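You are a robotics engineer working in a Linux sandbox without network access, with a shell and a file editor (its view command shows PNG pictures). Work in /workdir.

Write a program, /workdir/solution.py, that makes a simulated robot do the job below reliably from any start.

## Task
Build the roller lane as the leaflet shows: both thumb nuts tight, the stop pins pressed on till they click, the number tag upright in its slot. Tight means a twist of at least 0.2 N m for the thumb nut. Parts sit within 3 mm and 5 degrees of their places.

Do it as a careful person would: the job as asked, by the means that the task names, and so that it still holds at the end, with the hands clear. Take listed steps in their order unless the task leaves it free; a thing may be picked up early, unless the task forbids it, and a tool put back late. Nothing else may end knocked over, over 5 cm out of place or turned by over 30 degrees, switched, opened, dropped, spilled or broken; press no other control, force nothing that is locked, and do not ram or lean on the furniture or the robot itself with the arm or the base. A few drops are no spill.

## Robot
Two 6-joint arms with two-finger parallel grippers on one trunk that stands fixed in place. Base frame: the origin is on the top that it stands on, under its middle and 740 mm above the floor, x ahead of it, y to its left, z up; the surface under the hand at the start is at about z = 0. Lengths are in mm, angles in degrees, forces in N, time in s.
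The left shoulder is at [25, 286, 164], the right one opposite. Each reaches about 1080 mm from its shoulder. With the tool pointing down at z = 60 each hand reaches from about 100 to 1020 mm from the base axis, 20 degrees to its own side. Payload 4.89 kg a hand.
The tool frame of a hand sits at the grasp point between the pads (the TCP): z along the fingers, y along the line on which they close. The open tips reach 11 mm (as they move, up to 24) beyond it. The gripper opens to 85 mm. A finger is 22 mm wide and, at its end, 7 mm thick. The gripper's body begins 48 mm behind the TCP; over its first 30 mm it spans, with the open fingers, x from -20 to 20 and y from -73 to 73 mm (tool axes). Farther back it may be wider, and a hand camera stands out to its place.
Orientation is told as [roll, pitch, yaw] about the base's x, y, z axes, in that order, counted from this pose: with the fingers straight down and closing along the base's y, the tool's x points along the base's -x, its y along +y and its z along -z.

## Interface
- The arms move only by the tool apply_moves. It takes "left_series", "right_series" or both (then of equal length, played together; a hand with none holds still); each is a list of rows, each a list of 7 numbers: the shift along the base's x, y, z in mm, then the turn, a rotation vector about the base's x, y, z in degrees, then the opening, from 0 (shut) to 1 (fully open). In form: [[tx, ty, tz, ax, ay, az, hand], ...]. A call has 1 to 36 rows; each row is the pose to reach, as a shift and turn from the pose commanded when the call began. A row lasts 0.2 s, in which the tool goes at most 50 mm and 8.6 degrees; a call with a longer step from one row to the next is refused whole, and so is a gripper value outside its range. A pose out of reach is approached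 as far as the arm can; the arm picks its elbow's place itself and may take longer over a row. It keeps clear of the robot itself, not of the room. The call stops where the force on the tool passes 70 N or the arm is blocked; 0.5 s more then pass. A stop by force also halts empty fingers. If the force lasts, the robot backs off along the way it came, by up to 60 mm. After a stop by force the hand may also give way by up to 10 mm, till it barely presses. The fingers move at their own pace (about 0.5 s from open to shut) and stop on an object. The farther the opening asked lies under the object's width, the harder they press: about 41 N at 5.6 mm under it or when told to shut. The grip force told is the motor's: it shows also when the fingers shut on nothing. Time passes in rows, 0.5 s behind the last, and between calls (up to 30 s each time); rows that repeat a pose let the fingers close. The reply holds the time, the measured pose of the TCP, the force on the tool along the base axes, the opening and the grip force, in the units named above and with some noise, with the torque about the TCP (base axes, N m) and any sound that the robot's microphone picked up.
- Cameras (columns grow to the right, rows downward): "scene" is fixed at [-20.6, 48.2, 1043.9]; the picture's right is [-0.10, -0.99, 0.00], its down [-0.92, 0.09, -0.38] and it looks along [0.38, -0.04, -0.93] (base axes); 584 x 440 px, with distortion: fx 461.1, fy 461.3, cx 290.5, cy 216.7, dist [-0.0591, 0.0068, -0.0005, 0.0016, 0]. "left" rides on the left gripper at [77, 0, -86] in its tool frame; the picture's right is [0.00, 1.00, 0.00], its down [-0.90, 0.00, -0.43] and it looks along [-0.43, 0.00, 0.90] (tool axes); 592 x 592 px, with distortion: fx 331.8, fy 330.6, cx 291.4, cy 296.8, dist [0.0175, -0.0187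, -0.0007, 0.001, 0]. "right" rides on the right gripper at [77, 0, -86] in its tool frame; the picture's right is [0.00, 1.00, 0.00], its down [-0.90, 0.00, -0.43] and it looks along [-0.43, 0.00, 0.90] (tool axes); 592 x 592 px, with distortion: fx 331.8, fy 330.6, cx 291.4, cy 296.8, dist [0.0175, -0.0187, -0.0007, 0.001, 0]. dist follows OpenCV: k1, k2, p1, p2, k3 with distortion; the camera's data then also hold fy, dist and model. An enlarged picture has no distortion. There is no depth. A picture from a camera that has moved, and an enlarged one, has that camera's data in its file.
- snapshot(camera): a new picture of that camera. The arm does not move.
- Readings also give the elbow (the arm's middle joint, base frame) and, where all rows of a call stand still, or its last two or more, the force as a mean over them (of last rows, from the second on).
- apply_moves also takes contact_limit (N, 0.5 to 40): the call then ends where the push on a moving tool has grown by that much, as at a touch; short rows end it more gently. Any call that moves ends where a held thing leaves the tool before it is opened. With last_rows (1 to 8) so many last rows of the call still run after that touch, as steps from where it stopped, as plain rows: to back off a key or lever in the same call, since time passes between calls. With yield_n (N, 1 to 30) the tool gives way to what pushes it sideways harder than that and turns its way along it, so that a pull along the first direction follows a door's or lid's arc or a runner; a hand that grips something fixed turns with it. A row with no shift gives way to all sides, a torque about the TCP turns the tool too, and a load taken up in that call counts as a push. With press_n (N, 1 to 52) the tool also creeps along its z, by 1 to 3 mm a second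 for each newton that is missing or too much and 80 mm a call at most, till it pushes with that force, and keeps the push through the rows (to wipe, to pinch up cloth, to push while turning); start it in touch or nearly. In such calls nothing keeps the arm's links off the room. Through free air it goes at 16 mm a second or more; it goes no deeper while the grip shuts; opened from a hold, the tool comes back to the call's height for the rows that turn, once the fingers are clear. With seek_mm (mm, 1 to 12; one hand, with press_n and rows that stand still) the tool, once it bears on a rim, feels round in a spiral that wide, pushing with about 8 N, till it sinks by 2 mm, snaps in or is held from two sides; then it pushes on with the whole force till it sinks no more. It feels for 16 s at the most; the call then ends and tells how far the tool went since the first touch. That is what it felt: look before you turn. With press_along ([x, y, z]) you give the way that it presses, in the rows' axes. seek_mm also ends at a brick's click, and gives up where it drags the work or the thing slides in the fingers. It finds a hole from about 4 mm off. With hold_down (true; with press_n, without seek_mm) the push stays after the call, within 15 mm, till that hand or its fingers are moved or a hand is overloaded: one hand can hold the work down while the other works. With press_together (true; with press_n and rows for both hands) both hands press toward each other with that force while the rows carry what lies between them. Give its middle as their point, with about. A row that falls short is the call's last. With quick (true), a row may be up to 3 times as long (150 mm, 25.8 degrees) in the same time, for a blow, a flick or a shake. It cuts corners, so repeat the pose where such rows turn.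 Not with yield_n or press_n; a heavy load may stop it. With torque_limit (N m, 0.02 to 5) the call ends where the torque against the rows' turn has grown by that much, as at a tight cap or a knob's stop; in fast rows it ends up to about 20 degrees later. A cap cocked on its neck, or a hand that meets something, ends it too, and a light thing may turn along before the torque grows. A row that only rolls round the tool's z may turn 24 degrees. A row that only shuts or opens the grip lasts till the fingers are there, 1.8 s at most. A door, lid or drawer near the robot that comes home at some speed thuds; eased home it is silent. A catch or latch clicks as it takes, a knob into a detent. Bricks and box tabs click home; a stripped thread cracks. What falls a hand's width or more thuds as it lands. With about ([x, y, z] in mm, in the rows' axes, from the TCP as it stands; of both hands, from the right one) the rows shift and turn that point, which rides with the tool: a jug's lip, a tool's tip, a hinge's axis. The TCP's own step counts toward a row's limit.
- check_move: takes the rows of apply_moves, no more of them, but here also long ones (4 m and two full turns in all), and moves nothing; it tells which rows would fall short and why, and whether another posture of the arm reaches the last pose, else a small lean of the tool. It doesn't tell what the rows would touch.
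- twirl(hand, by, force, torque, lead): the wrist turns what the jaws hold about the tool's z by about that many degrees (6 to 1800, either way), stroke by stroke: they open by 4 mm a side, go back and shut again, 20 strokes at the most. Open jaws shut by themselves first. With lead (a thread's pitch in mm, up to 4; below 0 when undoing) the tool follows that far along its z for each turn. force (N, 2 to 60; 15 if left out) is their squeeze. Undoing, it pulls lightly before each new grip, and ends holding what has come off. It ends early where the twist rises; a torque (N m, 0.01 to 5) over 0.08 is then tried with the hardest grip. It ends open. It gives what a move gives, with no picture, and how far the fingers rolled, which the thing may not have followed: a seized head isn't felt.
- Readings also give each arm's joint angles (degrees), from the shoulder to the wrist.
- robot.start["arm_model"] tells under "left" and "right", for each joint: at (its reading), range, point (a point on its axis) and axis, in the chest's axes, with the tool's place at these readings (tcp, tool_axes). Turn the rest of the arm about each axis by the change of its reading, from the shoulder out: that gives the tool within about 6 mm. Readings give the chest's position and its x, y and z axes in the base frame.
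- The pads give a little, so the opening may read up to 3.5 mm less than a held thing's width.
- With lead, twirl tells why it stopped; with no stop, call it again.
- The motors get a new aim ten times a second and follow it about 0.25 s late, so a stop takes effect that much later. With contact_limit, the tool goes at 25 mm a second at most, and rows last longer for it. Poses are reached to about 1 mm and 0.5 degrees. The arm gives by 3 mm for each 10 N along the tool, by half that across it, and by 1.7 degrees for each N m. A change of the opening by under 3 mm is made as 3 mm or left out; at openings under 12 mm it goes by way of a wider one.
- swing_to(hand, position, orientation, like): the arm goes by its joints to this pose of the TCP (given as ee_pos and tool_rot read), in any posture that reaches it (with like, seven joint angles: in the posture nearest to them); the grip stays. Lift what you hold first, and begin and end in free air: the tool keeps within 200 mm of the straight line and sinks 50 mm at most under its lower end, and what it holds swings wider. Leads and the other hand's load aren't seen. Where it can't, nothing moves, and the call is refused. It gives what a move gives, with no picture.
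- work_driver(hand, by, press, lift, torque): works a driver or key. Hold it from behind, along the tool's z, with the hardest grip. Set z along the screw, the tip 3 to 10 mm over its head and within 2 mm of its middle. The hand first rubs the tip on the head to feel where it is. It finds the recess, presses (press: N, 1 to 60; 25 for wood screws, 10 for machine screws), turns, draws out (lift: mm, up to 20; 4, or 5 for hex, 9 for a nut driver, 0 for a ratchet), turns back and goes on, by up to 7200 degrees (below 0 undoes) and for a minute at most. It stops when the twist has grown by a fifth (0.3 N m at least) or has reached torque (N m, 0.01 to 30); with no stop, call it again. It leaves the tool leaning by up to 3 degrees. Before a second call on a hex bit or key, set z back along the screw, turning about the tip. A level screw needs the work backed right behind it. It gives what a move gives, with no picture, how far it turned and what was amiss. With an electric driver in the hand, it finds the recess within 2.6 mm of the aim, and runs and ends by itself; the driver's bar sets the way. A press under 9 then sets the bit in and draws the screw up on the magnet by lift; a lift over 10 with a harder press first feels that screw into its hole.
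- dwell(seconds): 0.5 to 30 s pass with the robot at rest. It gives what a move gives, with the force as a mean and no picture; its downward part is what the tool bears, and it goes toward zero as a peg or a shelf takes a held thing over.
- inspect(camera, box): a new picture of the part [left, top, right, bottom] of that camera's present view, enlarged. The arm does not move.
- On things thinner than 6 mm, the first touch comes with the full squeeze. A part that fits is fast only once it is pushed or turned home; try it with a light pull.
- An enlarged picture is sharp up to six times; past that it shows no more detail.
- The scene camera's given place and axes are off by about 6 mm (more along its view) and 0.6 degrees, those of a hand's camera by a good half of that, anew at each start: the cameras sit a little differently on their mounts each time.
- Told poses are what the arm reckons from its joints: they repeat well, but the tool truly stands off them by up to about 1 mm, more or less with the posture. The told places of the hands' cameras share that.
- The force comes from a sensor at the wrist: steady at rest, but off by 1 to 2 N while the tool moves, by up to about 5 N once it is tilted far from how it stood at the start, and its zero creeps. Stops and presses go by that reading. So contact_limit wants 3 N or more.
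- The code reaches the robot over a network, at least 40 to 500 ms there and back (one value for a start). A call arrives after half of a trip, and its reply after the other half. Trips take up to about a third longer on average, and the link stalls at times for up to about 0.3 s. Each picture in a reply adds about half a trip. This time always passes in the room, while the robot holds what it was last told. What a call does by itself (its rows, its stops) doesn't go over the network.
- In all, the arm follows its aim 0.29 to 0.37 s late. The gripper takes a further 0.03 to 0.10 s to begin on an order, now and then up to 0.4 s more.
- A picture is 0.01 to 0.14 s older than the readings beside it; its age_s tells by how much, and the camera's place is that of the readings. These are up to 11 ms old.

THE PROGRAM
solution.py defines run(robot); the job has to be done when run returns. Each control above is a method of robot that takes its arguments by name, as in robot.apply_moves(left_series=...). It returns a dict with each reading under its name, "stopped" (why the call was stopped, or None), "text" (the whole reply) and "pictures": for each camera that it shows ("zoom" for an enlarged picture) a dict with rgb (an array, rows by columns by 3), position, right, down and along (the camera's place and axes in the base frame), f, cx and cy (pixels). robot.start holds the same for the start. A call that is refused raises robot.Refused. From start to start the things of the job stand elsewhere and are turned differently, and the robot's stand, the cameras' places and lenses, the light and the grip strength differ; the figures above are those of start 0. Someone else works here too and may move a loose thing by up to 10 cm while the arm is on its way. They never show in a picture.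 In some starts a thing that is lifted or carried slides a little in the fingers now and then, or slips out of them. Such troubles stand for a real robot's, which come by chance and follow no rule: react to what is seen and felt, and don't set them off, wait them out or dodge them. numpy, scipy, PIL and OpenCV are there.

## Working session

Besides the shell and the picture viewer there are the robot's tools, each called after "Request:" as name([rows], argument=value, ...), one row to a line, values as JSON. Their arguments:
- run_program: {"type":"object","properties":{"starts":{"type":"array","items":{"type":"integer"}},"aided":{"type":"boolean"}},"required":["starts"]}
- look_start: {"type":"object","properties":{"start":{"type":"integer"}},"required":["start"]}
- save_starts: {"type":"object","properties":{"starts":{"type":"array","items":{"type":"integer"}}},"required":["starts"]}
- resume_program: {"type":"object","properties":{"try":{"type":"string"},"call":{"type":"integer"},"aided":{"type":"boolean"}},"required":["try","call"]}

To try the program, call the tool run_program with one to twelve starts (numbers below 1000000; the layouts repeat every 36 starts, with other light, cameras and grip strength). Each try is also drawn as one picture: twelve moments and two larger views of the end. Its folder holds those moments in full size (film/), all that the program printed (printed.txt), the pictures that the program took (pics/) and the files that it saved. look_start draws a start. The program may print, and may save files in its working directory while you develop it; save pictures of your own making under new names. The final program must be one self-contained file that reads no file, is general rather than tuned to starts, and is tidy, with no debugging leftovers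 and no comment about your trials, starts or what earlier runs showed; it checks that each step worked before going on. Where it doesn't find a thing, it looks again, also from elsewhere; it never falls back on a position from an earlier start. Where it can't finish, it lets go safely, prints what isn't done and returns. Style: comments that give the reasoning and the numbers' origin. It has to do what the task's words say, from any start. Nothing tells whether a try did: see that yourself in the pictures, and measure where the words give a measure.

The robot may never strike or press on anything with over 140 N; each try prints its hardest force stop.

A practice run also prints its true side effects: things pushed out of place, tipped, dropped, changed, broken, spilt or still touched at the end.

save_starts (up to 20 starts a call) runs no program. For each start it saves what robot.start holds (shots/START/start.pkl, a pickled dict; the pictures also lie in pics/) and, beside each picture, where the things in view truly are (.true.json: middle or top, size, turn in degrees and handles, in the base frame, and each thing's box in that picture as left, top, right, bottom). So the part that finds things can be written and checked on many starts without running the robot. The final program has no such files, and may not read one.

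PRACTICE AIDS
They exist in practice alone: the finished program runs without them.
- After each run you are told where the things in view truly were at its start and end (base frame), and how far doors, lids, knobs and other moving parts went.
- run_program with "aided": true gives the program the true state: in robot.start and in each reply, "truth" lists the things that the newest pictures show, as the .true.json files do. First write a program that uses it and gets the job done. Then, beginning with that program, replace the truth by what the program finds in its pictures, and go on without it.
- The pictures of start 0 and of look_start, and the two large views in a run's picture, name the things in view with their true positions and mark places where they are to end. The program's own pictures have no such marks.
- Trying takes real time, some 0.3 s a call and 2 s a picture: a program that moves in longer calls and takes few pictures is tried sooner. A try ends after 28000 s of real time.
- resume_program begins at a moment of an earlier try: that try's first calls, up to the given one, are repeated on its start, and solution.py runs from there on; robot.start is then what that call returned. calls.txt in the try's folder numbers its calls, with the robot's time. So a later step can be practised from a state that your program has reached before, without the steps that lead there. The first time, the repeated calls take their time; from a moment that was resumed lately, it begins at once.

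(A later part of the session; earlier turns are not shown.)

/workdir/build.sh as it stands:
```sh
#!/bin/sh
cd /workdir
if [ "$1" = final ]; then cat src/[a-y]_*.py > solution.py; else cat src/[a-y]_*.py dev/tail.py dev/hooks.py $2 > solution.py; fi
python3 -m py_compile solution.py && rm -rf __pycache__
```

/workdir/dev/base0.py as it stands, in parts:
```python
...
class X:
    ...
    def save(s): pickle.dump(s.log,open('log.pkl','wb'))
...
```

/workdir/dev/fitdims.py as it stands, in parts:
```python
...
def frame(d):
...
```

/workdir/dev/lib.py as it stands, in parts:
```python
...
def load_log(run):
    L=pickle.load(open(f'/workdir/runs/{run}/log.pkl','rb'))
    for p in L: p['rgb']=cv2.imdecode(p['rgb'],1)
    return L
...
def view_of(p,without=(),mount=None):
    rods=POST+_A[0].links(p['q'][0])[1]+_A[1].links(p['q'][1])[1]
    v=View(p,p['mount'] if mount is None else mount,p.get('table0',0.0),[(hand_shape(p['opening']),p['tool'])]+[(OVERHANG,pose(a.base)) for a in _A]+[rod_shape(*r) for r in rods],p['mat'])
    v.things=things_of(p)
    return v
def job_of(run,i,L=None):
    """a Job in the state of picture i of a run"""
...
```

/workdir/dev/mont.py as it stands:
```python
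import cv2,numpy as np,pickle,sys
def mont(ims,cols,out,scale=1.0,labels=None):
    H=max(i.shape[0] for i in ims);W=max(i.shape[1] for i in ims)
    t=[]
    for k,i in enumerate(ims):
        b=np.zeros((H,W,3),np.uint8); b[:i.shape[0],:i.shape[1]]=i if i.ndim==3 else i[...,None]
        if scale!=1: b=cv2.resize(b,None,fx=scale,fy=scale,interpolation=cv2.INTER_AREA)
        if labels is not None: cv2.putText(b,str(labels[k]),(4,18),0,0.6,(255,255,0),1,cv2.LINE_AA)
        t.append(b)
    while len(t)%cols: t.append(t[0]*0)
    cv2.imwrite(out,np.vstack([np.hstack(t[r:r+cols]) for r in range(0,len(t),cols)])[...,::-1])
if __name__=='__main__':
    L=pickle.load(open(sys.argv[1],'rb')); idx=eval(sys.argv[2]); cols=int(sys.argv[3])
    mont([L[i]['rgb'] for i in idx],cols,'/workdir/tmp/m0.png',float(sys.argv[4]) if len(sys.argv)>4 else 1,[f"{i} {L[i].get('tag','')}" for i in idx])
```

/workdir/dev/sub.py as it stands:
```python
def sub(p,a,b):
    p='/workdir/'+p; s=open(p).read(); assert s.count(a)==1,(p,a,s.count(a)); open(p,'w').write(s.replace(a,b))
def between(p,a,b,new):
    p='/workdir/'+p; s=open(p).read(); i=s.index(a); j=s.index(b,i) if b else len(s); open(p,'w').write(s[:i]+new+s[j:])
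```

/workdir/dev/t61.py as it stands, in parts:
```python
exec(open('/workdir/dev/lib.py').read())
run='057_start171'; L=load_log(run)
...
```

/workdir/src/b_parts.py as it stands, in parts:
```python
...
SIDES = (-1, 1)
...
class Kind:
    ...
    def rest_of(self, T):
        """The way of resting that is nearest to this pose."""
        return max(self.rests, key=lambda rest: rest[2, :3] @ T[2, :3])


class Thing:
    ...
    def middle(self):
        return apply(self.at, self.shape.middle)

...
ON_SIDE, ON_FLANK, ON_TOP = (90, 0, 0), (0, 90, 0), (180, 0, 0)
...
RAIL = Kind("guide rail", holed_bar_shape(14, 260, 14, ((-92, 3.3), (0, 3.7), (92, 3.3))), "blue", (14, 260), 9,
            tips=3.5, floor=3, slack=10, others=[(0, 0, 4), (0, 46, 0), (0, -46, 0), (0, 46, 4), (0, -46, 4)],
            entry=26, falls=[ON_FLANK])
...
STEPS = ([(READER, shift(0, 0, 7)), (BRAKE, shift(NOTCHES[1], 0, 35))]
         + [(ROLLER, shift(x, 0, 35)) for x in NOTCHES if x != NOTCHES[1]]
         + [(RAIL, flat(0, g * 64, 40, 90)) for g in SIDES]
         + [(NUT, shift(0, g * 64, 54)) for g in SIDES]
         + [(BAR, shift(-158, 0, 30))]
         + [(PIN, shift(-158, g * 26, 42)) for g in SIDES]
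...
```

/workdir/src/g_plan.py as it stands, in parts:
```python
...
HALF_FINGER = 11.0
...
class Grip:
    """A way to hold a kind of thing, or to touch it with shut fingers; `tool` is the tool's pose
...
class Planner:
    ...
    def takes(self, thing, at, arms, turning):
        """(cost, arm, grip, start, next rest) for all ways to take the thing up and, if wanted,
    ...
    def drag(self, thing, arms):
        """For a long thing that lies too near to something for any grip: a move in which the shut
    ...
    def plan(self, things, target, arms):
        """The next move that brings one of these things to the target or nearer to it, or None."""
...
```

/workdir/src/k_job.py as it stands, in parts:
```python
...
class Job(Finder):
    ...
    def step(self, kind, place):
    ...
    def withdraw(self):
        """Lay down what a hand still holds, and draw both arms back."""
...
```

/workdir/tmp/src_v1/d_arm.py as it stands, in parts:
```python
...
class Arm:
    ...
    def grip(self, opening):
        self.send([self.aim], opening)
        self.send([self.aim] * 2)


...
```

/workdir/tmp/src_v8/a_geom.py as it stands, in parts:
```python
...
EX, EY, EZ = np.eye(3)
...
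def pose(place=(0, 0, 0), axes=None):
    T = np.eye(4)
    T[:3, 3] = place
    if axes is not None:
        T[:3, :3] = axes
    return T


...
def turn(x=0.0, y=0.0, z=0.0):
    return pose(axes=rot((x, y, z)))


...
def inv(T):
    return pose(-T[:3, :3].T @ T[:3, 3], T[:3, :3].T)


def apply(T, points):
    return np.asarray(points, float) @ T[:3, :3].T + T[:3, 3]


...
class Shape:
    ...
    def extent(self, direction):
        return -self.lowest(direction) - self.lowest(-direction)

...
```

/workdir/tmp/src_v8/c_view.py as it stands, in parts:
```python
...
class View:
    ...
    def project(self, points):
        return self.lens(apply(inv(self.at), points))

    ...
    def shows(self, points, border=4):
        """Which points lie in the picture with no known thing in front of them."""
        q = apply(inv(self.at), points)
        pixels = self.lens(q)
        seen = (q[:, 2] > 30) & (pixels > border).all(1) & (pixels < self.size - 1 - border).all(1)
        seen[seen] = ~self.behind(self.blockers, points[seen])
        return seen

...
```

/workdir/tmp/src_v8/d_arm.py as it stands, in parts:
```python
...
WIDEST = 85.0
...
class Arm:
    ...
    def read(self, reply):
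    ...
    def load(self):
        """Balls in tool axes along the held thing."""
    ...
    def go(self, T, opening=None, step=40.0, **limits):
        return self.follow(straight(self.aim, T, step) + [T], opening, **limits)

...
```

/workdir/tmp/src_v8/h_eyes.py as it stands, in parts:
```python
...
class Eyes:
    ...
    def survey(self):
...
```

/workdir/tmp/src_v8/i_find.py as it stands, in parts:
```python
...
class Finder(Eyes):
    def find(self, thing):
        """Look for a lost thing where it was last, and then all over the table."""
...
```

View /workdir/runs/060_start176/film.png

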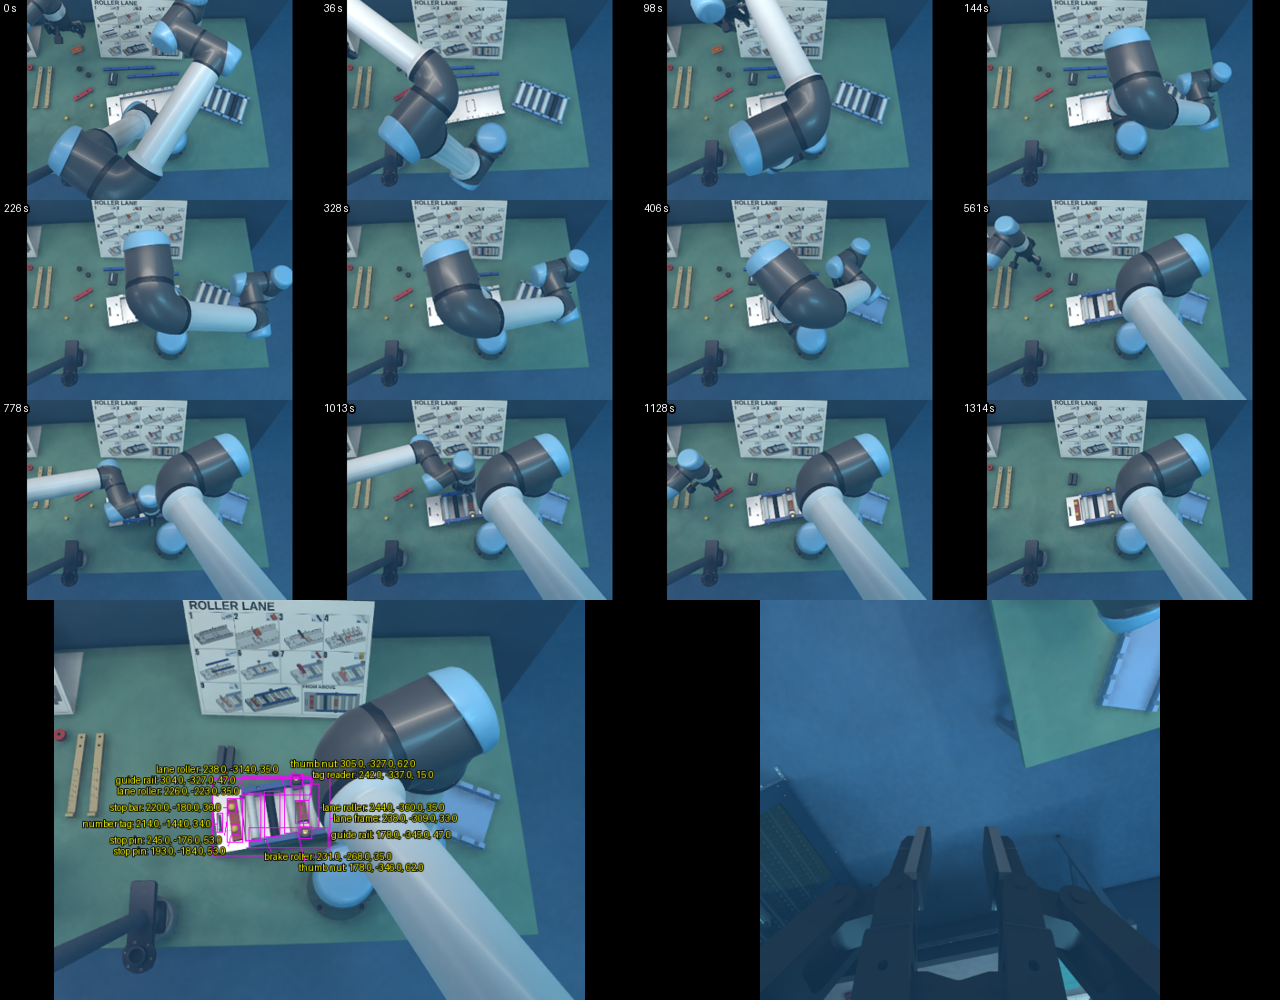

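View /workdir/tmp/last.png

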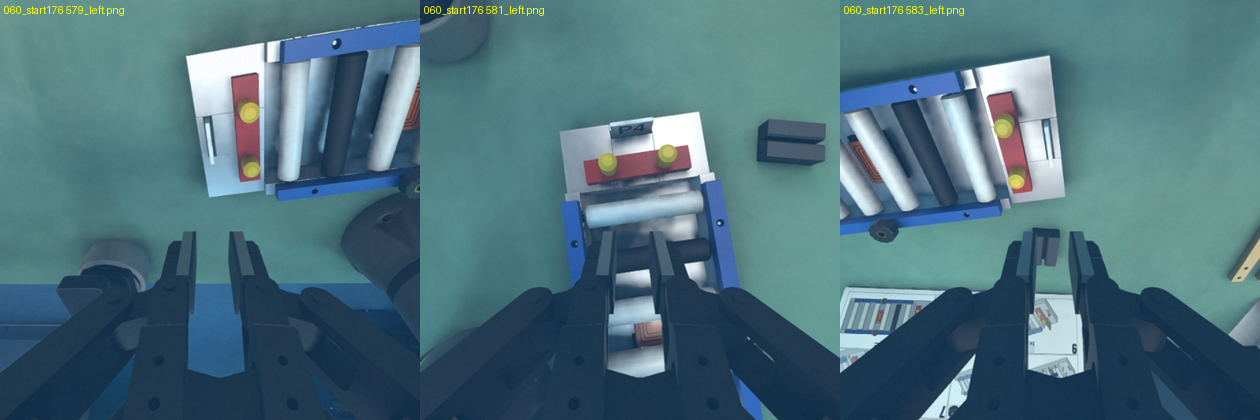

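Request:
run_program(starts=[181,182,183,184,185,186])

```text
start 181: the program ran to its end; ended at 1147 s after 427 calls; force stops 0; side effects: none; picture: runs/061_start181/film.png
truly, at the start (base frame, mm): lane frame middle [312.0, -22.0, 33.0], turned -89.0 degrees; tag reader middle [412.0, 379.0, 8.0], turned -135.0 degrees; lane roller middle [307.0, -248.0, 24.0], turned -96.0 degrees; brake roller middle [289.0, -414.0, 24.0], turned -96.0 degrees; lane roller middle [303.0, -289.0, 24.0], turned -96.0 degrees; lane roller middle [298.0, -331.0, 24.0], turned -96.0 degrees; lane roller middle [293.0, -373.0, 24.0], turned -96.0 degrees; lane roller middle [284.0, -456.0, 24.0], turned -96.0 degrees; guide rail middle [409.0, 41.0, 7.0], turned -89.0 degrees; guide rail middle [442.0, 19.0, 7.0], turned -91.0 degrees; stop bar middle [412.0, 208.0, 6.0], turned -92.0 degrees; number tag middle [294.0, 290.0, 24.0], turned -35.0 degrees; thumb nut middle [138.0, -26.0, 9.0], turned -138.0 degrees; stop pin middle [118.0, 100.0, 11.0], turned -176.0 degrees; thumb nut middle [475.0, 266.0, 9.0], turned -153.0 degrees; stop pin middle [218.0, 412.0, 11.0], turned -50.0 degrees
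truly, at the end (base frame, mm): lane frame middle [310.0, -23.0, 33.0], turned -89.0 degrees; tag reader middle [310.0, -51.0, 15.0], turned 91.0 degrees; lane roller middle [311.0, -28.0, 35.0], turned -89.0 degrees; brake roller middle [310.0, 18.0, 35.0], turned -89.0 degrees; lane roller middle [309.0, 64.0, 35.0], turned -89.0 degrees; lane roller middle [312.0, -120.0, 35.0], turned -89.0 degrees; lane roller middle [312.0, -166.0, 35.0], turned -89.0 degrees; lane roller middle [311.0, -73.0, 35.0], turned -89.0 degrees; guide rail middle [374.0, -50.0, 47.0], turned -89.0 degrees; guide rail middle [247.0, -52.0, 47.0], turned -89.0 degrees; stop bar middle [308.0, 107.0, 36.0], turned -89.0 degrees; number tag middle [307.0, 144.0, 34.0], turned -179.0 degrees; thumb nut middle [375.0, -49.0, 62.0], turned -114.0 degrees; stop pin middle [282.0, 107.0, 53.0], turned 156.0 degrees; thumb nut middle [247.0, -51.0, 62.0], turned -114.0 degrees; stop pin middle [334.0, 108.0, 53.0], turned -151.0 degrees
The lane is built.

start 182: the program ran to its end; ended at 1213 s after 468 calls; force stops 0; side effects: none; picture: runs/061_start182/film.png
truly, at the start (base frame, mm): lane frame middle [296.0, -295.0, 33.0], turned -88.0 degrees; tag reader middle [407.0, -69.0, 8.0], turned 145.0 degrees; lane roller middle [294.0, -593.0, 24.0], turned -109.0 degrees; brake roller middle [240.0, -753.0, 24.0], turned -109.0 degrees; lane roller middle [280.0, -633.0, 24.0], turned -109.0 degrees; lane roller middle [267.0, -673.0, 24.0], turned -109.0 degrees; lane roller middle [254.0, -713.0, 24.0], turned -109.0 degrees; lane roller middle [227.0, -793.0, 24.0], turned -109.0 degrees; guide rail middle [409.0, -408.0, 7.0], turned -91.0 degrees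; guide rail middle [465.0, -257.0, 7.0], turned 90.0 degrees; stop bar middle [580.0, 95.0, 6.0], turned -99.0 degrees; number tag middle [176.0, -71.0, 24.0], turned -19.0 degrees; thumb nut middle [222.0, 50.0, 9.0], turned -111.0 degrees; stop pin middle [420.0, 4.0, 11.0], turned 70.0 degrees; thumb nut middle [315.0, -3.0, 9.0], turned 107.0 degrees; stop pin middle [142.0, -283.0, 11.0], turned -161.0 degrees
truly, at the end (base frame, mm): lane frame middle [295.0, -295.0, 33.0], turned -88.0 degrees; tag reader middle [296.0, -322.0, 15.0], turned 92.0 degrees; lane roller middle [296.0, -299.0, 35.0], turned -89.0 degrees; brake roller middle [295.0, -253.0, 35.0], turned -88.0 degrees; lane roller middle [297.0, -345.0, 35.0], turned -88.0 degrees; lane roller middle [297.0, -391.0, 35.0], turned -88.0 degrees; lane roller middle [299.0, -437.0, 35.0], turned -88.0 degrees; lane roller middle [293.0, -207.0, 35.0], turned -88.0 degrees; guide rail middle [360.0, -320.0, 47.0], turned -88.0 degrees; guide rail middle [232.0, -324.0, 47.0], turned 92.0 degrees; stop bar middle [292.0, -164.0, 36.0], turned -88.0 degrees; number tag middle [290.0, -128.0, 34.0], turned 2.0 degrees; thumb nut middle [360.0, -320.0, 62.0], turned -138.0 degrees; stop pin middle [266.0, -165.0, 53.0], turned 71.0 degrees; stop pin middle [318.0, -163.0, 53.0], turned -142.0 degrees
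thumb nut: the fingers shut to 0 mm
The lane is built.

start 183: the program ran to its end; ended at 1240 s after 482 calls; force stops 0; side effects: none; picture: runs/061_start183/film.png
truly, at the start (base frame, mm): lane frame middle [292.0, 105.0, 33.0], turned -85.0 degrees; tag reader middle [358.0, 418.0, 8.0], turned -176.0 degrees; lane roller middle [374.0, -146.0, 24.0], turned -96.0 degrees; brake roller middle [355.0, -313.0, 24.0], turned -96.0 degrees; lane roller middle [369.0, -188.0, 24.0], turned -96.0 degrees; lane roller middle [364.0, -229.0, 24.0], turned -96.0 degrees; lane roller middle [360.0, -271.0, 24.0], turned -96.0 degrees; lane roller middle [350.0, -355.0, 24.0], turned -96.0 degrees; guide rail middle [406.0, 101.0, 7.0], turned -90.0 degrees; guide rail middle [436.0, 41.0, 7.0], turned -90.0 degrees; stop bar middle [447.0, 284.0, 6.0], turned 177.0 degrees; number tag middle [147.0, 300.0, 24.0], turned -4.0 degrees; thumb nut middle [422.0, 409.0, 9.0], turned -157.0 degrees; stop pin middle [233.0, 353.0, 11.0], turned 180.0 degrees; thumb nut middle [505.0, 339.0, 9.0], turned -164.0 degrees; stop pin middle [273.0, 368.0, 11.0], turned 61.0 degrees
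truly, at the end (base frame, mm): lane frame middle [291.0, 104.0, 33.0], turned -85.0 degrees; tag reader middle [293.0, 78.0, 15.0], turned 95.0 degrees; lane roller middle [304.0, -37.0, 35.0], turned -85.0 degrees; brake roller middle [287.0, 145.0, 35.0], turned -85.0 degrees; lane roller middle [300.0, 9.0, 35.0], turned -85.0 degrees; lane roller middle [296.0, 54.0, 35.0], turned -85.0 degrees; lane roller middle [292.0, 100.0, 35.0], turned -85.0 degrees; lane roller middle [284.0, 192.0, 35.0], turned -85.0 degrees; guide rail middle [230.0, 72.0, 47.0], turned -85.0 degrees; guide rail middle [357.0, 83.0, 47.0], turned -85.0 degrees; stop bar middle [280.0, 235.0, 36.0], turned 95.0 degrees; number tag middle [275.0, 270.0, 34.0], turned 6.0 degrees; thumb nut middle [357.0, 83.0, 62.0], turned -167.0 degrees; stop pin middle [253.0, 232.0, 53.0], turned 176.0 degrees; thumb nut middle [230.0, 71.0, 62.0], turned -127.0 degrees; stop pin middle [305.0, 237.0, 53.0], turned -78.0 degrees
stop pin: it slipped out of the fingers
stop pin: it slipped out of the fingers
The lane is built.

start 184: the program ran to its end; ended at 1334 s after 568 calls; force stops 0; side effects: none; picture: runs/061_start184/film.png
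truly, at the start (base frame, mm): lane frame middle [161.0, -232.0, 33.0], turned 160.0 degrees; tag reader middle [185.0, -48.0, 8.0], turned -10.0 degrees; lane roller middle [389.0, -446.0, 24.0], turned -115.0 degrees; brake roller middle [319.0, -599.0, 24.0], turned -115.0 degrees; lane roller middle [372.0, -485.0, 24.0], turned -115.0 degrees; lane roller middle [354.0, -523.0, 24.0], turned -115.0 degrees; lane roller middle [337.0, -561.0, 24.0], turned -115.0 degrees; lane roller middle [302.0, -637.0, 24.0], turned -115.0 degrees; guide rail middle [415.0, -233.0, 7.0], turned -85.0 degrees; guide rail middle [467.0, -221.0, 7.0], turned -95.0 degrees; stop bar middle [262.0, 185.0, 6.0], turned -50.0 degrees; number tag middle [375.0, 70.0, 24.0], turned 27.0 degrees; thumb nut middle [285.0, 110.0, 9.0], turned -167.0 degrees; stop pin middle [452.0, 30.0, 11.0], turned 96.0 degrees; thumb nut middle [524.0, 45.0, 9.0], turned -156.0 degrees; stop pin middle [392.0, 134.0, 11.0], turned 81.0 degrees
truly, at the end (base frame, mm): lane frame middle [161.0, -231.0, 33.0], turned 160.0 degrees; tag reader middle [135.0, -222.0, 15.0], turned -21.0 degrees; lane roller middle [157.0, -229.0, 35.0], turned -20.0 degrees; brake roller middle [200.0, -245.0, 35.0], turned -20.0 degrees; lane roller middle [28.0, -182.0, 35.0], turned -20.0 degrees; lane roller middle [70.0, -198.0, 35.0], turned -20.0 degrees; lane roller middle [114.0, -214.0, 35.0], turned -20.0 degrees; lane roller middle [244.0, -261.0, 35.0], turned -20.0 degrees; guide rail middle [113.0, -282.0, 47.0], turned -20.0 degrees; guide rail middle [158.0, -162.0, 47.0], turned 160.0 degrees; stop bar middle [284.0, -275.0, 36.0], turned 160.0 degrees; number tag middle [317.0, -289.0, 34.0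], turned -110.0 degrees; thumb nut middle [157.0, -162.0, 62.0], turned -168.0 degrees; stop pin middle [293.0, -252.0, 53.0], turned 56.0 degrees; stop pin middle [275.0, -300.0, 53.0], turned 47.0 degrees
tag reader: the fingers shut to 0 mm
The lane is built.

start 185: the program ran to its end; ended at 1232 s after 445 calls; force stops 0; side effects: none; picture: runs/061_start185/film.png
truly, at the start (base frame, mm): lane frame middle [185.0, -192.0, 33.0], turned 168.0 degrees; tag reader middle [208.0, 59.0, 8.0], turned 130.0 degrees; lane roller middle [393.0, -394.0, 24.0], turned -101.0 degrees; brake roller middle [360.0, -559.0, 24.0], turned -101.0 degrees; lane roller middle [385.0, -435.0, 24.0], turned -101.0 degrees; lane roller middle [376.0, -476.0, 24.0], turned -101.0 degrees; lane roller middle [368.0, -518.0, 24.0], turned -101.0 degrees; lane roller middle [352.0, -600.0, 24.0], turned -101.0 degrees; guide rail middle [409.0, -133.0, 7.0], turned -85.0 degrees; guide rail middle [467.0, -187.0, 7.0], turned -86.0 degrees; stop bar middle [452.0, 137.0, 6.0], turned 159.0 degrees; number tag middle [321.0, 176.0, 24.0], turned -35.0 degrees; thumb nut middle [231.0, -2.0, 9.0], turned 67.0 degrees; stop pin middle [512.0, 103.0, 11.0], turned 118.0 degrees; thumb nut middle [455.0, 273.0, 9.0], turned -23.0 degrees; stop pin middle [478.0, 220.0, 11.0], turned -120.0 degrees
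truly, at the end (base frame, mm): lane frame middle [185.0, -192.0, 33.0], turned 168.0 degrees; tag reader middle [158.0, -186.0, 15.0], turned 167.0 degrees; lane roller middle [180.0, -190.0, 35.0], turned -12.0 degrees; brake roller middle [225.0, -200.0, 35.0], turned -13.0 degrees; lane roller middle [135.0, -180.0, 35.0], turned -13.0 degrees; lane roller middle [91.0, -170.0, 35.0], turned -12.0 degrees; lane roller middle [46.0, -160.0, 35.0], turned -13.0 degrees; lane roller middle [270.0, -211.0, 35.0], turned -12.0 degrees; guide rail middle [172.0, -123.0, 47.0], turned 167.0 degrees; guide rail middle [144.0, -248.0, 47.0], turned -13.0 degrees; stop bar middle [313.0, -219.0, 36.0], turned 168.0 degrees; number tag middle [347.0, -228.0, 34.0], turned -102.0 degrees; thumb nut middle [172.0, -123.0, 62.0], turned 84.0 degrees; stop pin middle [318.0, -194.0, 53.0], turned 75.0 degrees; thumb nut middle [144.0, -248.0, 62.0], turned -79.0 degrees; stop pin middle [306.0, -245.0, 53.0], turned -171.0 degrees
thumb nut: the fingers shut to 0 mm
The lane is built.

start 186: the program ran to its end; ended at 1565 s after 504 calls; force stops 0; side effects: none; picture: runs/061_start186/film.png
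truly, at the start (base frame, mm): lane frame middle [222.0, -10.0, 33.0], turned -106.0 degrees; tag reader middle [397.0, 263.0, 8.0], turned 171.0 degrees; lane roller middle [289.0, -255.0, 24.0], turned -86.0 degrees; brake roller middle [300.0, -423.0, 24.0], turned -86.0 degrees; lane roller middle [291.0, -297.0, 24.0], turned -86.0 degrees; lane roller middle [294.0, -339.0, 24.0], turned -86.0 degrees; lane roller middle [297.0, -381.0, 24.0], turned -86.0 degrees; lane roller middle [303.0, -465.0, 24.0], turned -86.0 degrees; guide rail middle [392.0, -46.0, 7.0], turned 100.0 degrees; guide rail middle [456.0, 33.0, 7.0], turned -85.0 degrees; stop bar middle [409.0, 373.0, 6.0], turned 25.0 degrees; number tag middle [325.0, 226.0, 24.0], turned -3.0 degrees; stop pin middle [331.0, 423.0, 11.0], turned 104.0 degrees; stop pin middle [483.0, 290.0, 11.0], turned -3.0 degrees; leaflet middle [617.0, 23.0, 133.0], turned -91.0 degrees; tag holder middle [325.0, 226.0, 10.0], turned -93.0 degrees
truly, at the end (base frame, mm): lane frame middle [221.0, -10.0, 33.0], turned -106.0 degrees; tag reader middle [213.0, -36.0, 15.0], turned 74.0 degrees; lane roller middle [245.0, 74.0, 35.0], turned -106.0 degrees; brake roller middle [232.0, 30.0, 35.0], turned -105.0 degrees; lane roller middle [208.0, -60.0, 35.0], turned 74.0 degrees; lane roller middle [195.0, -103.0, 35.0], turned -106.0 degrees; lane roller middle [184.0, -147.0, 35.0], turned -106.0 degrees; lane roller middle [220.0, -15.0, 35.0], turned -105.0 degrees; guide rail middle [152.0, -20.0, 47.0], turned 75.0 degrees; guide rail middle [275.0, -54.0, 47.0], turned -106.0 degrees; stop bar middle [256.0, 115.0, 36.0], turned -106.0 degrees; number tag middle [266.0, 151.0, 34.0], turned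 -15.0 degrees; thumb nut middle [152.0, -20.0, 62.0], turned 10.0 degrees; stop pin middle [231.0, 122.0, 53.0], turned 103.0 degrees; thumb nut middle [275.0, -54.0, 62.0], turned 7.0 degrees; stop pin middle [281.0, 108.0, 53.0], turned 5.0 degrees
lane roller: it slipped out of the fingers
The lane is built.
```

```bash
cd /workdir && grep -h "screw_on" runs/061*/notes.txt | cut -c1-60 | tr '\n' ';'; echo; for s in 183 186; do grep "EXAM\|TROUBLE\|TABLE" runs/061_start$s/notes.txt | cut -c1-130; done; cat > dev/lane.py <<'EOF'
# lane.py out.png run... : for each run, the late pictures that best show both nuts and the far roller
exec(open('/workdir/dev/lib.py').read())
from PIL import Image
rows=[]
for run in sys.argv[2:]:
    L=pickle.load(open(f'/workdir/runs/{run}/log.pkl','rb')); row=[]
    late=[p for p in L if not any(n=='thumb nut' for n,_,_ in p['things']) and p['things']]
    for pt in ((0,64,66),(0,-64,66),(115,0,45)):
        best=None
        for p in late+[p for p in L if p['tag']=='put'][-6:]:
            q=dict(p); q['rgb']=np.zeros((592,592,3),np.uint8); v=view_of(q); c=apply(p['things'][0][1],pt)
            if v.shows(c[None],20)[0]: best=(p,v.project(c[None])[0]) if best is None or p['i']>best[0]['i'] else best
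        if best is None: row.append(np.zeros((220,220,3),np.uint8)); continue
        p,(x,y)=best; im=cv2.warpAffine(cv2.imdecode(p['rgb'],1),np.array([[1.5,0,110-1.5*x],[0,1.5,110-1.5*y]]),(220,220))
        cv2.putText(im,f"{run[-3:]} #{p['i']}/{len(L)}",(3,14),0,0.45,(255,255,0)); row.append(im)
    rows.append(np.hstack(row))
Image.fromarray(np.vstack(rows)).save(sys.argv[1])
EOF
python3 dev/lane.py tmp/lane.png 060_start176 061_start182 061_start184
```

```text
  [269 693s] screw_on 0.31 False [] z 52.47;  [334 913s] screw_on 0.36 False [] z 54.2;  [285 707s] screw_on 0.35 False [] z 54.0;  [374 996s] screw_on 0.32 False [] z 53.75;  [245 583s] screw_on 0.33 False [] z 53.7;  [330 856s] screw_on 0.32 False [] z 53.89;  [329 786s] screw_on 0.34 False [] z 54.89;  [475 1127s] screw_on 0.0 False [] z 54.67;  [287 764s] screw_on 0.33 False [] z 53.71;  [353 1000s] screw_on 0.31 False [] z 54.01;  [348 1090s] screw_on 0.36 False [] z 52.86;  [413 1332s] screw_on 0.34 False [] z 53.78;
  [363 928s] pick TROUBLE it slipped out of the fingers
  [370 943s] EXAM #56 stop pin q 0.93 [273.7 357.6   8.6] [-0.29  0.95 -0.11] cpu 8
  [392 994s] choose ===== stop pin right cost 8.99 tilt 0  TABLE [440. 280.   8.]
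  [401 1013s] set_down TROUBLE it slipped out of the fingers
  [409 1031s] EXAM #63 stop pin q 0.79 [299.8 309.2   8.3] [0.08 0.99 0.11] cpu 7
  [412 1054s] choose ===== stop pin left cost 6.3 tilt 45  TABLE [400. 360.   0.]
  [479 1195s] EXAM #73 number tag q 1.1 [274.8 270.   33.7] [ 0.01 -0.    1.  ] cpu 35
  [110 284s] put TROUBLE it slipped out of the fingers
  [117 300s] EXAM #27 lane roller q 0.66 [ 307.1 -123.8   35.3] [-0.    0.34  0.94] cpu 26
  [145 415s] EXAM #37 lane roller q 0.43 [398.  478.9  11.1] [-0.    0.02  1.  ] cpu 10
  [151 434s] EXAM #40 lane roller q 0.37 [395.8 478.2   9.3] [-0.    0.03  1.  ] cpu 11
  [175 522s] EXAM #48 lane roller q 0.44 [540.2 776.7   6.2] [-0.    0.02  1.  ] cpu 22
  [183 566s] EXAM #51 lane roller q 0.34 [248.3  71.   55.4] [0. 0. 1.] cpu 23
  [190 607s] EXAM #54 lane roller q 0.94 [ 305.  -126.2   32. ] [0.   0.41 0.91] cpu 28
  [501 1522s] EXAM #90 number tag q 1.26 [266.6 151.2  34.5] [-0.01  0.02  1.  ] cpu 38Traceback (most recent call last):
  File "/workdir/dev/lane.py", line 11, in <module>
    q=dict(p); q['rgb']=np.zeros((592,592,3),np.uint8); v=view_of(q); c=apply(p['things'][0][1],pt)
                                                          ~~~~~~~^^^
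  File "<string>", line 70, in view_of
  File "<string>", line 65, in things_of
IndexError: list index out of range
```

View /workdir/tmp/lane.png

```text
The path /workdir/tmp/lane.png does not exist. Please provide a valid path.
```

```bash
cd /workdir && sed -i "s/ and p\['things'\]\]/ and p['i']>30]/" dev/lane.py && python3 dev/lane.py tmp/lane.png 060_start176 061_start182 061_start184; grep -A200 "choose ===== thumb nut" runs/061_start184/notes.txt | grep "TW\|screw_on\|pick\|choose" | sed 's/   TW .* -> //' | tr '\n' ' ' | cut -c1-1500
```

```text
  [244 546s] choose ===== thumb nut left cost 3.05 tilt 0 135.0    [252 561s] pick opening 25.2 grip 21.9 0.04 0.04 0.07 0.15 0.12 0.14 0.19 0.15 0.22 0.27 0.24 0.26 0.13 0.14 0.20 0.13 0.16 0.09 0.03 0.18 0.21 0.25 0.20 0.13 0.18 0.14 0.09 0.04 0.05 0.10 0.19 0.34   [329 786s] screw_on 0.34 False [] z 54.89   [333 790s] choose ===== thumb nut left cost 6.26 tilt 0 120.0    [342 809s] pick opening 25.9 grip 22.1 0.07 0.06 0.07 0.13 0.10 0.14 0.20 0.15 0.14 0.08 0.09 0.10 0.08 0.11 0.16 0.16 0.20 0.26 0.22 0.16 0.15 0.08 0.13 0.03 0.00 0.22 0.26 0.18 0.18 0.16 0.10 0.17 0.14 0.13 0.03 0.02 0.22 0.28 0.11 0.22 0.15 0.14 0.13 0.07 0.01 0.15 0.17 0.21 0.14 0.15 0.11 0.20 0.04 0.08 0.07 0.08 0.13 0.20 0.20 0.23 0.15 0.17 0.15 0.02 0.10 0.13 0.23 0.16 0.21 0.14 0.09 0.13 0.07 0.14 -0.01 0.15   [475 1127s] screw_on 0.0 False [] z 54.67   [479 1130s] choose ===== stop bar left cost 4.13 tilt 0     [487 1146s] pick opening 22.0 grip 22.0   [498 1166s] choose ===== stop pin left cost 2.46 tilt 0     [506 1182s] pick opening 16.0 grip 22.0   [519 1205s] choose ===== stop pin left cost 2.47 tilt 0     [527 1221s] pick opening 15.7 grip 21.8   [540 1244s] choose ===== number tag left cost 1.83 tilt 0     [549 1263s] pick opening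 4.0 grip 17.9 
```

View /workdir/tmp/lane.png

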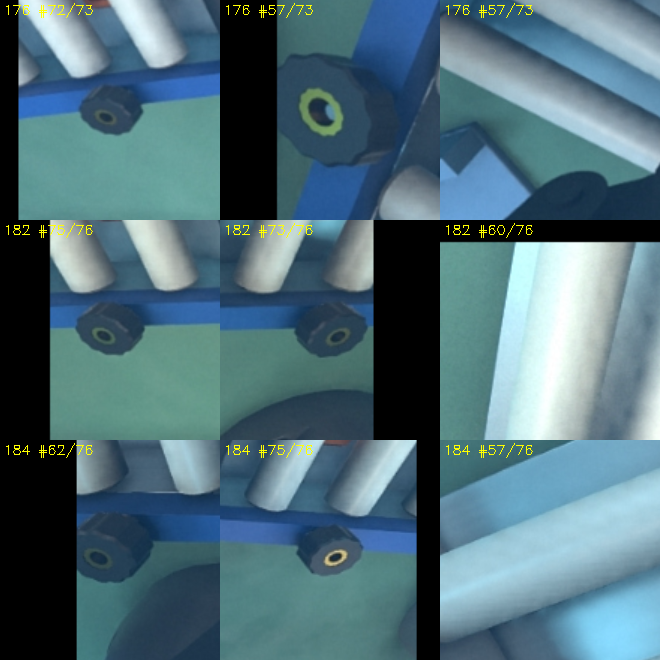

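```bash
cd /workdir && cp -r src tmp/src_v9 && sed -n 1,75p src/d_arm.py && python3 - <<'EOF'
exec(open('/workdir/dev/sub.py').read())
between('src/g_plan.py','    def drag(self, thing, arms):','            grip = Grip(thing.kind, top','''    def drag(self, thing, arms):
        """For a long thing that lies too near to something for any grip: a move in which the shut
        fingertips press on its top and draw it aside, or None. `end` tells how far they go.
        No grip can turn one that lies on its flank, but pressed on its front 2.5 mm it tips over."""
        shape, rest, plans = thing.shape, thing.kind.rest_of(thing.at), []
        tipping = rest is not thing.kind.rests[0]
        if not thing.examined or shape.extent(EY) < WIDEST or not tipping and self.takes(thing, thing.at, arms, False):
            return None
        up = rest[2, :3]
        top = shape.middle + up * (shape.extent(up) / 2 - 1)
        leads = [2.5 - shape.middle[2] - HALF_FINGER] if tipping else (8, 5, 2, -1, -3.5, -8)
        for side, hand, lead, arm in itertools.product(SIDES, SIDES, leads, arms):
            out = side * np.cross(EY, up)
''')
EOF
cat dev/sub.py; grep -n -A28 "def drag" src/g_plan.py
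```

```text
# ----------------------------------------------------------------------------------------------
# The arms: kinematics, the room that they take up, and moves.
# ----------------------------------------------------------------------------------------------

DOWN = np.diag([-1.0, 1.0, -1.0])  # the tool's axes at roll = pitch = yaw = 0
WIDEST = 85.0
NO_LOAD = np.zeros((0, 4))

# From robot.start["arm_model"]: upper arm, forearm, the wrist's two offsets, wrist to TCP. The
# joint ranges are the told ones less a few degrees; the fifth joint's is kept off the wrist's
# singular ends, and the elbow's off the stretched arm.
UPPER, FORE, ASIDE, AHEAD, HAND = 425.0, 392.0, 134.0, 100.0, 242.0
JOINT_LOW = np.array([-167, -92, 14, -63, 20, -171])
JOINT_HIGH = np.array([167, 109, 161, 200, 160, 171])
FOLDED = np.array([-10.0, 70, 60, 90])  # joints 2 to 5 with the hand drawn in, 540 mm up
FARTHEST_BACK = -165  # the first joint of a parked arm

# The camera post between the arms, as rods (two ends and a radius): its foot and its pole. The
# bracket on it counts as a thing in the room, since the robot doesn't keep clear of it by itself.
POST = [((0, 0, 0), (0, 0, 30), 42), ((0, 0, 70), (-165, 0, 780), 15), ((-165, 0, 780), (-165, 0, 1100), 15)]
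BRACKET = Shape(1)
BRACKET.box(-125, 71, -33, 33, 84, 110)
# Each arm's base overhangs the table, and low parts may lie partly under it.
BASE_RADIUS = 104.0
OVERHANG = Shape(1)
OVERHANG.drum((0, 0, 65), 60, BASE_RADIUS, outlines=False)


def tip_depth(opening):
    """How far the fingertips reach beyond the TCP: they swing on links 57 mm long."""
    return 24 - (57 - np.sqrt(57 ** 2 - (opening / 2 - 6) ** 2))


def hand_balls(opening):
    """Balls (x, y, z, radius, in tool axes) that cover the fingers, the gripper, its camera and the last joint."""
    w, tip = opening / 2, tip_depth(opening)
    balls = [(0, 0, z, 40) for z in (-125, -165, -205)] + [(0, 0, z, 46) for z in (-240, -272)]
    balls += [(0, 0, -70, 23), (-42, 0, -102, 24), (48, 0, -108, 18), (82, 0, -100, 25)]
    for g in SIDES:
        balls += [(x, g * (w + 3.5), tip - z, 3.5) for x in (-7.5, 0, 7.5) for z in (3.5, 12, 24)]
        balls += [(x, g * (w + 8), tip - z, 6) for x in (-5, 5) for z in (13, 24, 35)]
        balls += [(0, g * (w + 19), tip - 52, 15), (0, g * 28, -72, 23), (0, g * (47 + w / 6), -75, 19)]
    return np.array(balls, float)


def hand_shape(opening):
    """The gripper as boxes in tool axes, for what it hides from its own camera."""
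    w, tip = opening / 2, tip_depth(opening)
    s = Shape(1)
    s.box(-30, 30, -42, 42, -150, -50)
    for g in SIDES:
        s.box(-11, 11, g * w, g * (w + 7), tip - 38, tip)
        s.box(-12, 12, g * (w + 6), g * (w + 15), tip - 45, tip - 5)
        s.box(-19, 19, g * min(w, 8), g * (w + 16), -60, tip - 41)
        s.box(-15, 15, g * (w + 5), g * (w + 34), tip - 62, tip - 37)
        s.box(-15, 15, g * 30, g * 75, -95, tip - 50)
    return s


def rod_shape(a, b, radius):
    """A rod as a shape and its pose, a little thicker than it is."""
    a, b = np.ravel(a).astype(float), np.ravel(b).astype(float)
    s = Shape(1)
    s.drum((0, 0, 0), norm(b - a) + 1.5 * radius, radius + 8, outlines=False)
    return s, pose((a + b) / 2, Rotation.align_vectors([b - a], [EZ])[0].as_matrix())


def rod_distance(points, a, b):
    """Distance of points from the line piece a to b."""
    along = b - a
    t = np.clip(((points - a) * along).sum(-1) / (along * along).sum(-1), 0, 1)
    return norm(points - a - t[..., None] * along)

def sub(p,a,b):
    p='/workdir/'+p; s=open(p).read(); assert s.count(a)==1,(p,a,s.count(a)); open(p,'w').write(s.replace(a,b))
def between(p,a,b,new):
    p='/workdir/'+p; s=open(p).read(); i=s.index(a); j=s.index(b,i) if b else len(s); open(p,'w').write(s[:i]+new+s[j:])
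205:    def drag(self, thing, arms):
206-        """For a long thing that lies too near to something for any grip: a move in which the shut
207-        fingertips press on its top and draw it aside, or None. `end` tells how far they go.
208-        No grip can turn one that lies on its flank, but pressed on its front 2.5 mm it tips over."""
209-        shape, rest, plans = thing.shape, thing.kind.rest_of(thing.at), []
210-        tipping = rest is not thing.kind.rests[0]
211-        if not thing.examined or shape.extent(EY) < WIDEST or not tipping and self.takes(thing, thing.at, arms, False):
212-            return None
213-        up = rest[2, :3]
214-        top = shape.middle + up * (shape.extent(up) / 2 - 1)
215-        leads = [2.5 - shape.middle[2] - HALF_FINGER] if tipping else (8, 5, 2, -1, -3.5, -8)
216-        for side, hand, lead, arm in itertools.product(SIDES, SIDES, leads, arms):
217-            out = side * np.cross(EY, up)
218-            grip = Grip(thing.kind, top - lead * out, np.c_[hand * out, hand * np.cross(out, up), -up], shut=True)
219-            # A roller goes half as far as the fingertips, and so falls back along them. They begin as
220-            # far behind its top as there is room, and end before it gets to their edge.
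221-            stroke = 2 * (lead + HALF_FINGER - 2) if shape is ROLLER.shape else 20
222-            passed = apply(thing.at, np.vstack([shape.core + mm * out for mm in (10, 18, 26)]))
223-            room = np.minimum(self.room.from_things(passed, [thing]), self.room.from_clutter(passed))
224-            if stroke > 8 and room.min() > 3:
225-                end = thing.at @ pose(stroke * out)
226-                cost = self.costs(arm, thing, [thing.at, end], grip).max() + arms[arm] - stroke / 8
227-                plans.append(Plan(cost, arm, thing, grip, thing.at, end, final=False))
228-        return min((plan for plan in plans if plan.cost < np.inf), key=lambda plan: plan.cost, default=None)
229-
230-    def plan(self, things, target, arms):
231-        """The next move that brings one of these things to the target or nearer to it, or None."""
232-        for way in (lambda t: self.direct(t, t.at, target, arms), lambda t: self.by_table(t, target, arms),
233-                    lambda t: self.drag(t, arms)):
```

```bash
cd /workdir && cat > dev/x14.py <<'EOF'
def _run(robot):
    """tip a rail on its flank, and fit it from there"""
    job=Job(robot); job.survey(); places=[p for k,p in STEPS if k is RAIL]
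    try:
        job.step(RAIL,places[0])
        rail=next(t for t in job.things if t.kind is RAIL)
        job.find(rail); m=pose(RAIL.shape.middle); rail.at=rail.at@m@turn(*ON_FLANK)@inv(m)
        job.step(RAIL,places[1]); print('fitted')
    except (Trouble,ValueError) as e: print('failed',e)
    job.withdraw()
EOF
./build.sh x dev/x14.py
```

```text
(no output)
```

Request:
run_program(starts=[3,11], aided=true)

```text
start 3: the program ran to its end; ended at 295 s after 105 calls; force stops 0; side effects: none; picture: runs/062_start3/film.png
truly, at the start (base frame, mm): lane frame middle [292.0, 105.0, 33.0], turned -85.0 degrees; tag reader middle [358.0, 418.0, 8.0], turned -176.0 degrees; lane roller middle [374.0, -146.0, 24.0], turned -96.0 degrees; brake roller middle [355.0, -313.0, 24.0], turned -96.0 degrees; lane roller middle [369.0, -188.0, 24.0], turned -96.0 degrees; lane roller middle [364.0, -229.0, 24.0], turned -96.0 degrees; lane roller middle [360.0, -271.0, 24.0], turned -96.0 degrees; lane roller middle [350.0, -355.0, 24.0], turned -96.0 degrees; guide rail middle [406.0, 101.0, 7.0], turned -90.0 degrees; guide rail middle [436.0, 41.0, 7.0], turned -90.0 degrees; stop bar middle [447.0, 284.0, 6.0], turned 177.0 degrees; thumb nut middle [422.0, 409.0, 9.0], turned -157.0 degrees; stop pin middle [233.0, 353.0, 11.0], turned 180.0 degrees; thumb nut middle [505.0, 339.0, 9.0], turned -164.0 degrees; stop pin middle [273.0, 368.0, 11.0], turned 61.0 degrees; leaflet middle [601.0, 78.0, 133.0], turned -92.0 degrees
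truly, at the end (base frame, mm): lane frame middle [292.0, 105.0, 33.0], turned -85.0 degrees; tag reader middle [358.0, 418.0, 8.0], turned -176.0 degrees; lane roller middle [374.0, -146.0, 24.0], turned -96.0 degrees; brake roller middle [355.0, -313.0, 24.0], turned -96.0 degrees; lane roller middle [369.0, -188.0, 24.0], turned -96.0 degrees; lane roller middle [364.0, -229.0, 24.0], turned -96.0 degrees; lane roller middle [360.0, -271.0, 24.0], turned -96.0 degrees; lane roller middle [350.0, -355.0, 24.0], turned -96.0 degrees; guide rail middle [231.0, 72.0, 47.0], turned -85.0 degrees; guide rail middle [436.0, 41.0, 7.0], turned -90.0 degrees; stop bar middle [447.0, 284.0, 6.0], turned 177.0 degrees; number tag middle [147.0, 300.0, 24.0], turned -4.0 degrees; thumb nut middle [422.0, 409.0, 9.0], turned -157.0 degrees; stop pin middle [233.0, 353.0, 11.0], turned 180.0 degrees; thumb nut middle [505.0, 339.0, 9.0], turned -164.0 degrees; stop pin middle [273.0, 368.0, 11.0], turned 61.0 degrees
failed no grip reaches both the guide rail and its place

start 11: the program ran to its end; ended at 301 s after 104 calls; force stops 0; side effects: none; picture: runs/062_start11/film.png
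truly, at the start (base frame, mm): lane frame middle [165.0, 63.0, 33.0], turned -90.0 degrees; tag reader middle [308.0, 389.0, 8.0], turned -70.0 degrees; lane roller middle [225.0, -192.0, 24.0], turned -68.0 degrees; brake roller middle [287.0, -348.0, 24.0], turned -68.0 degrees; lane roller middle [240.0, -231.0, 24.0], turned -68.0 degrees; lane roller middle [256.0, -270.0, 24.0], turned -68.0 degrees; lane roller middle [271.0, -309.0, 24.0], turned -68.0 degrees; lane roller middle [303.0, -387.0, 24.0], turned -68.0 degrees; guide rail middle [286.0, 59.0, 7.0], turned -81.0 degrees; guide rail middle [361.0, 20.0, 7.0], turned -93.0 degrees; stop bar middle [500.0, 360.0, 6.0], turned 177.0 degrees; number tag middle [252.0, 297.0, 24.0], turned -13.0 degrees; thumb nut middle [193.0, 374.0, 9.0], turned -156.0 degrees; stop pin middle [416.0, 360.0, 11.0], turned 103.0 degrees; thumb nut middle [33.0, 290.0, 9.0], turned 130.0 degrees; leaflet middle [509.0, 8.0, 133.0], turned -93.0 degrees
truly, at the end (base frame, mm): lane frame middle [165.0, 63.0, 33.0], turned -90.0 degrees; tag reader middle [308.0, 389.0, 8.0], turned -70.0 degrees; lane roller middle [225.0, -192.0, 24.0], turned -68.0 degrees; brake roller middle [287.0, -348.0, 24.0], turned -68.0 degrees; lane roller middle [240.0, -231.0, 24.0], turned -68.0 degrees; lane roller middle [256.0, -270.0, 24.0], turned -68.0 degrees; lane roller middle [271.0, -309.0, 24.0], turned -68.0 degrees; lane roller middle [303.0, -387.0, 24.0], turned -68.0 degrees; guide rail middle [286.0, 59.0, 7.0], turned -81.0 degrees; guide rail middle [101.0, 35.0, 47.0], turned -90.0 degrees; stop bar middle [500.0, 360.0, 6.0], turned 177.0 degrees; number tag middle [252.0, 297.0, 24.0], turned -13.0 degrees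; thumb nut middle [193.0, 374.0, 9.0], turned -156.0 degrees; stop pin middle [416.0, 360.0, 11.0], turned 103.0 degrees; thumb nut middle [33.0, 290.0, 9.0], turned 130.0 degrees; stop pin middle [156.0, 302.0, 11.0], turned -97.0 degrees
failed no grip reaches both the guide rail and its place
```

```bash
cd /workdir && for r in runs/062*; do echo == $r; grep "EXAM\|choose\|TROUBLE\|drag\|STOP" $r/notes.txt | cut -c1-190; done
```

```text
== runs/062_start11
  [31 90s] choose ===== guide rail right cost 3.4 tilt 0  
  [56 140s] EXAM #17 guide rail q 1.09 [286.1  60.2   6.9] [ 0.01 -0.    1.  ] cpu 21 ([286.0, 59.0, 7.0], 0, -81.0)
  [101 285s] choose TROUBLE no grip reaches both the guide rail and its place
== runs/062_start3
  [32 91s] choose ===== guide rail right cost 3.51 tilt 0  
  [57 142s] EXAM #17 guide rail q 1.13 [436.3  41.5   6.5] [ 0.02 -0.    1.  ] cpu 19 ([231.0, 72.0, 47.0], 0, -85.0)
  [102 279s] choose TROUBLE no grip reaches both the guide rail and its place
```

```bash
cd /workdir && sed -i 's/if stroke > 8 and room.min() > 3:/if stroke > 8 and room.min() > 2.5:/' src/g_plan.py && ./build.sh x dev/x14.py && cat > dev/t62.py <<'EOF'
exec(open('/workdir/dev/lib.py').read())
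for run in ('062_start3','062_start11'):
    L=load_log(run); J=job_of(run,18,L)
    t=next(t for t in J.things if t.kind is RAIL); t.examined=True; print(t.at)
    p=J.planner.plan([t],J.frame.at@STEPS[8][1],{a:0 for a in J.arms}); print(p and (p.cost,p.start@p.grip.tool,p.end[:3,3]-p.start[:3,3]))
EOF
python3 dev/t62.py
```

```text
[[  0.     0.01   1.   429.26]
 [ -0.     1.    -0.01  41.54]
 [ -1.    -0.     0.     7.  ]
 [  0.     0.     0.     1.  ]]
(np.float64(-2.426761943387279), array([[ -1.  ,   0.01,   0.  , 451.76],
       [  0.01,   1.  ,  -0.  ,  41.36],
       [ -0.  ,  -0.  ,  -1.  ,  36.68],
       [  0.  ,   0.  ,   0.  ,   1.  ]]), array([20.  , -0.17,  0.  ]))
[[  0.    -0.14   0.99 279.19]
 [  0.     0.99   0.14  59.16]
 [ -1.    -0.     0.     7.  ]
 [  0.     0.     0.     1.  ]]
(np.float64(-2.3978491782043196), array([[ -0.99,  -0.14,   0.  , 301.46],
       [ -0.14,   0.99,   0.  ,  62.37],
       [ -0.  ,  -0.  ,  -1.  ,  36.68],
       [  0.  ,   0.  ,   0.  ,   1.  ]]), array([19.8 ,  2.85,  0.  ]))
```

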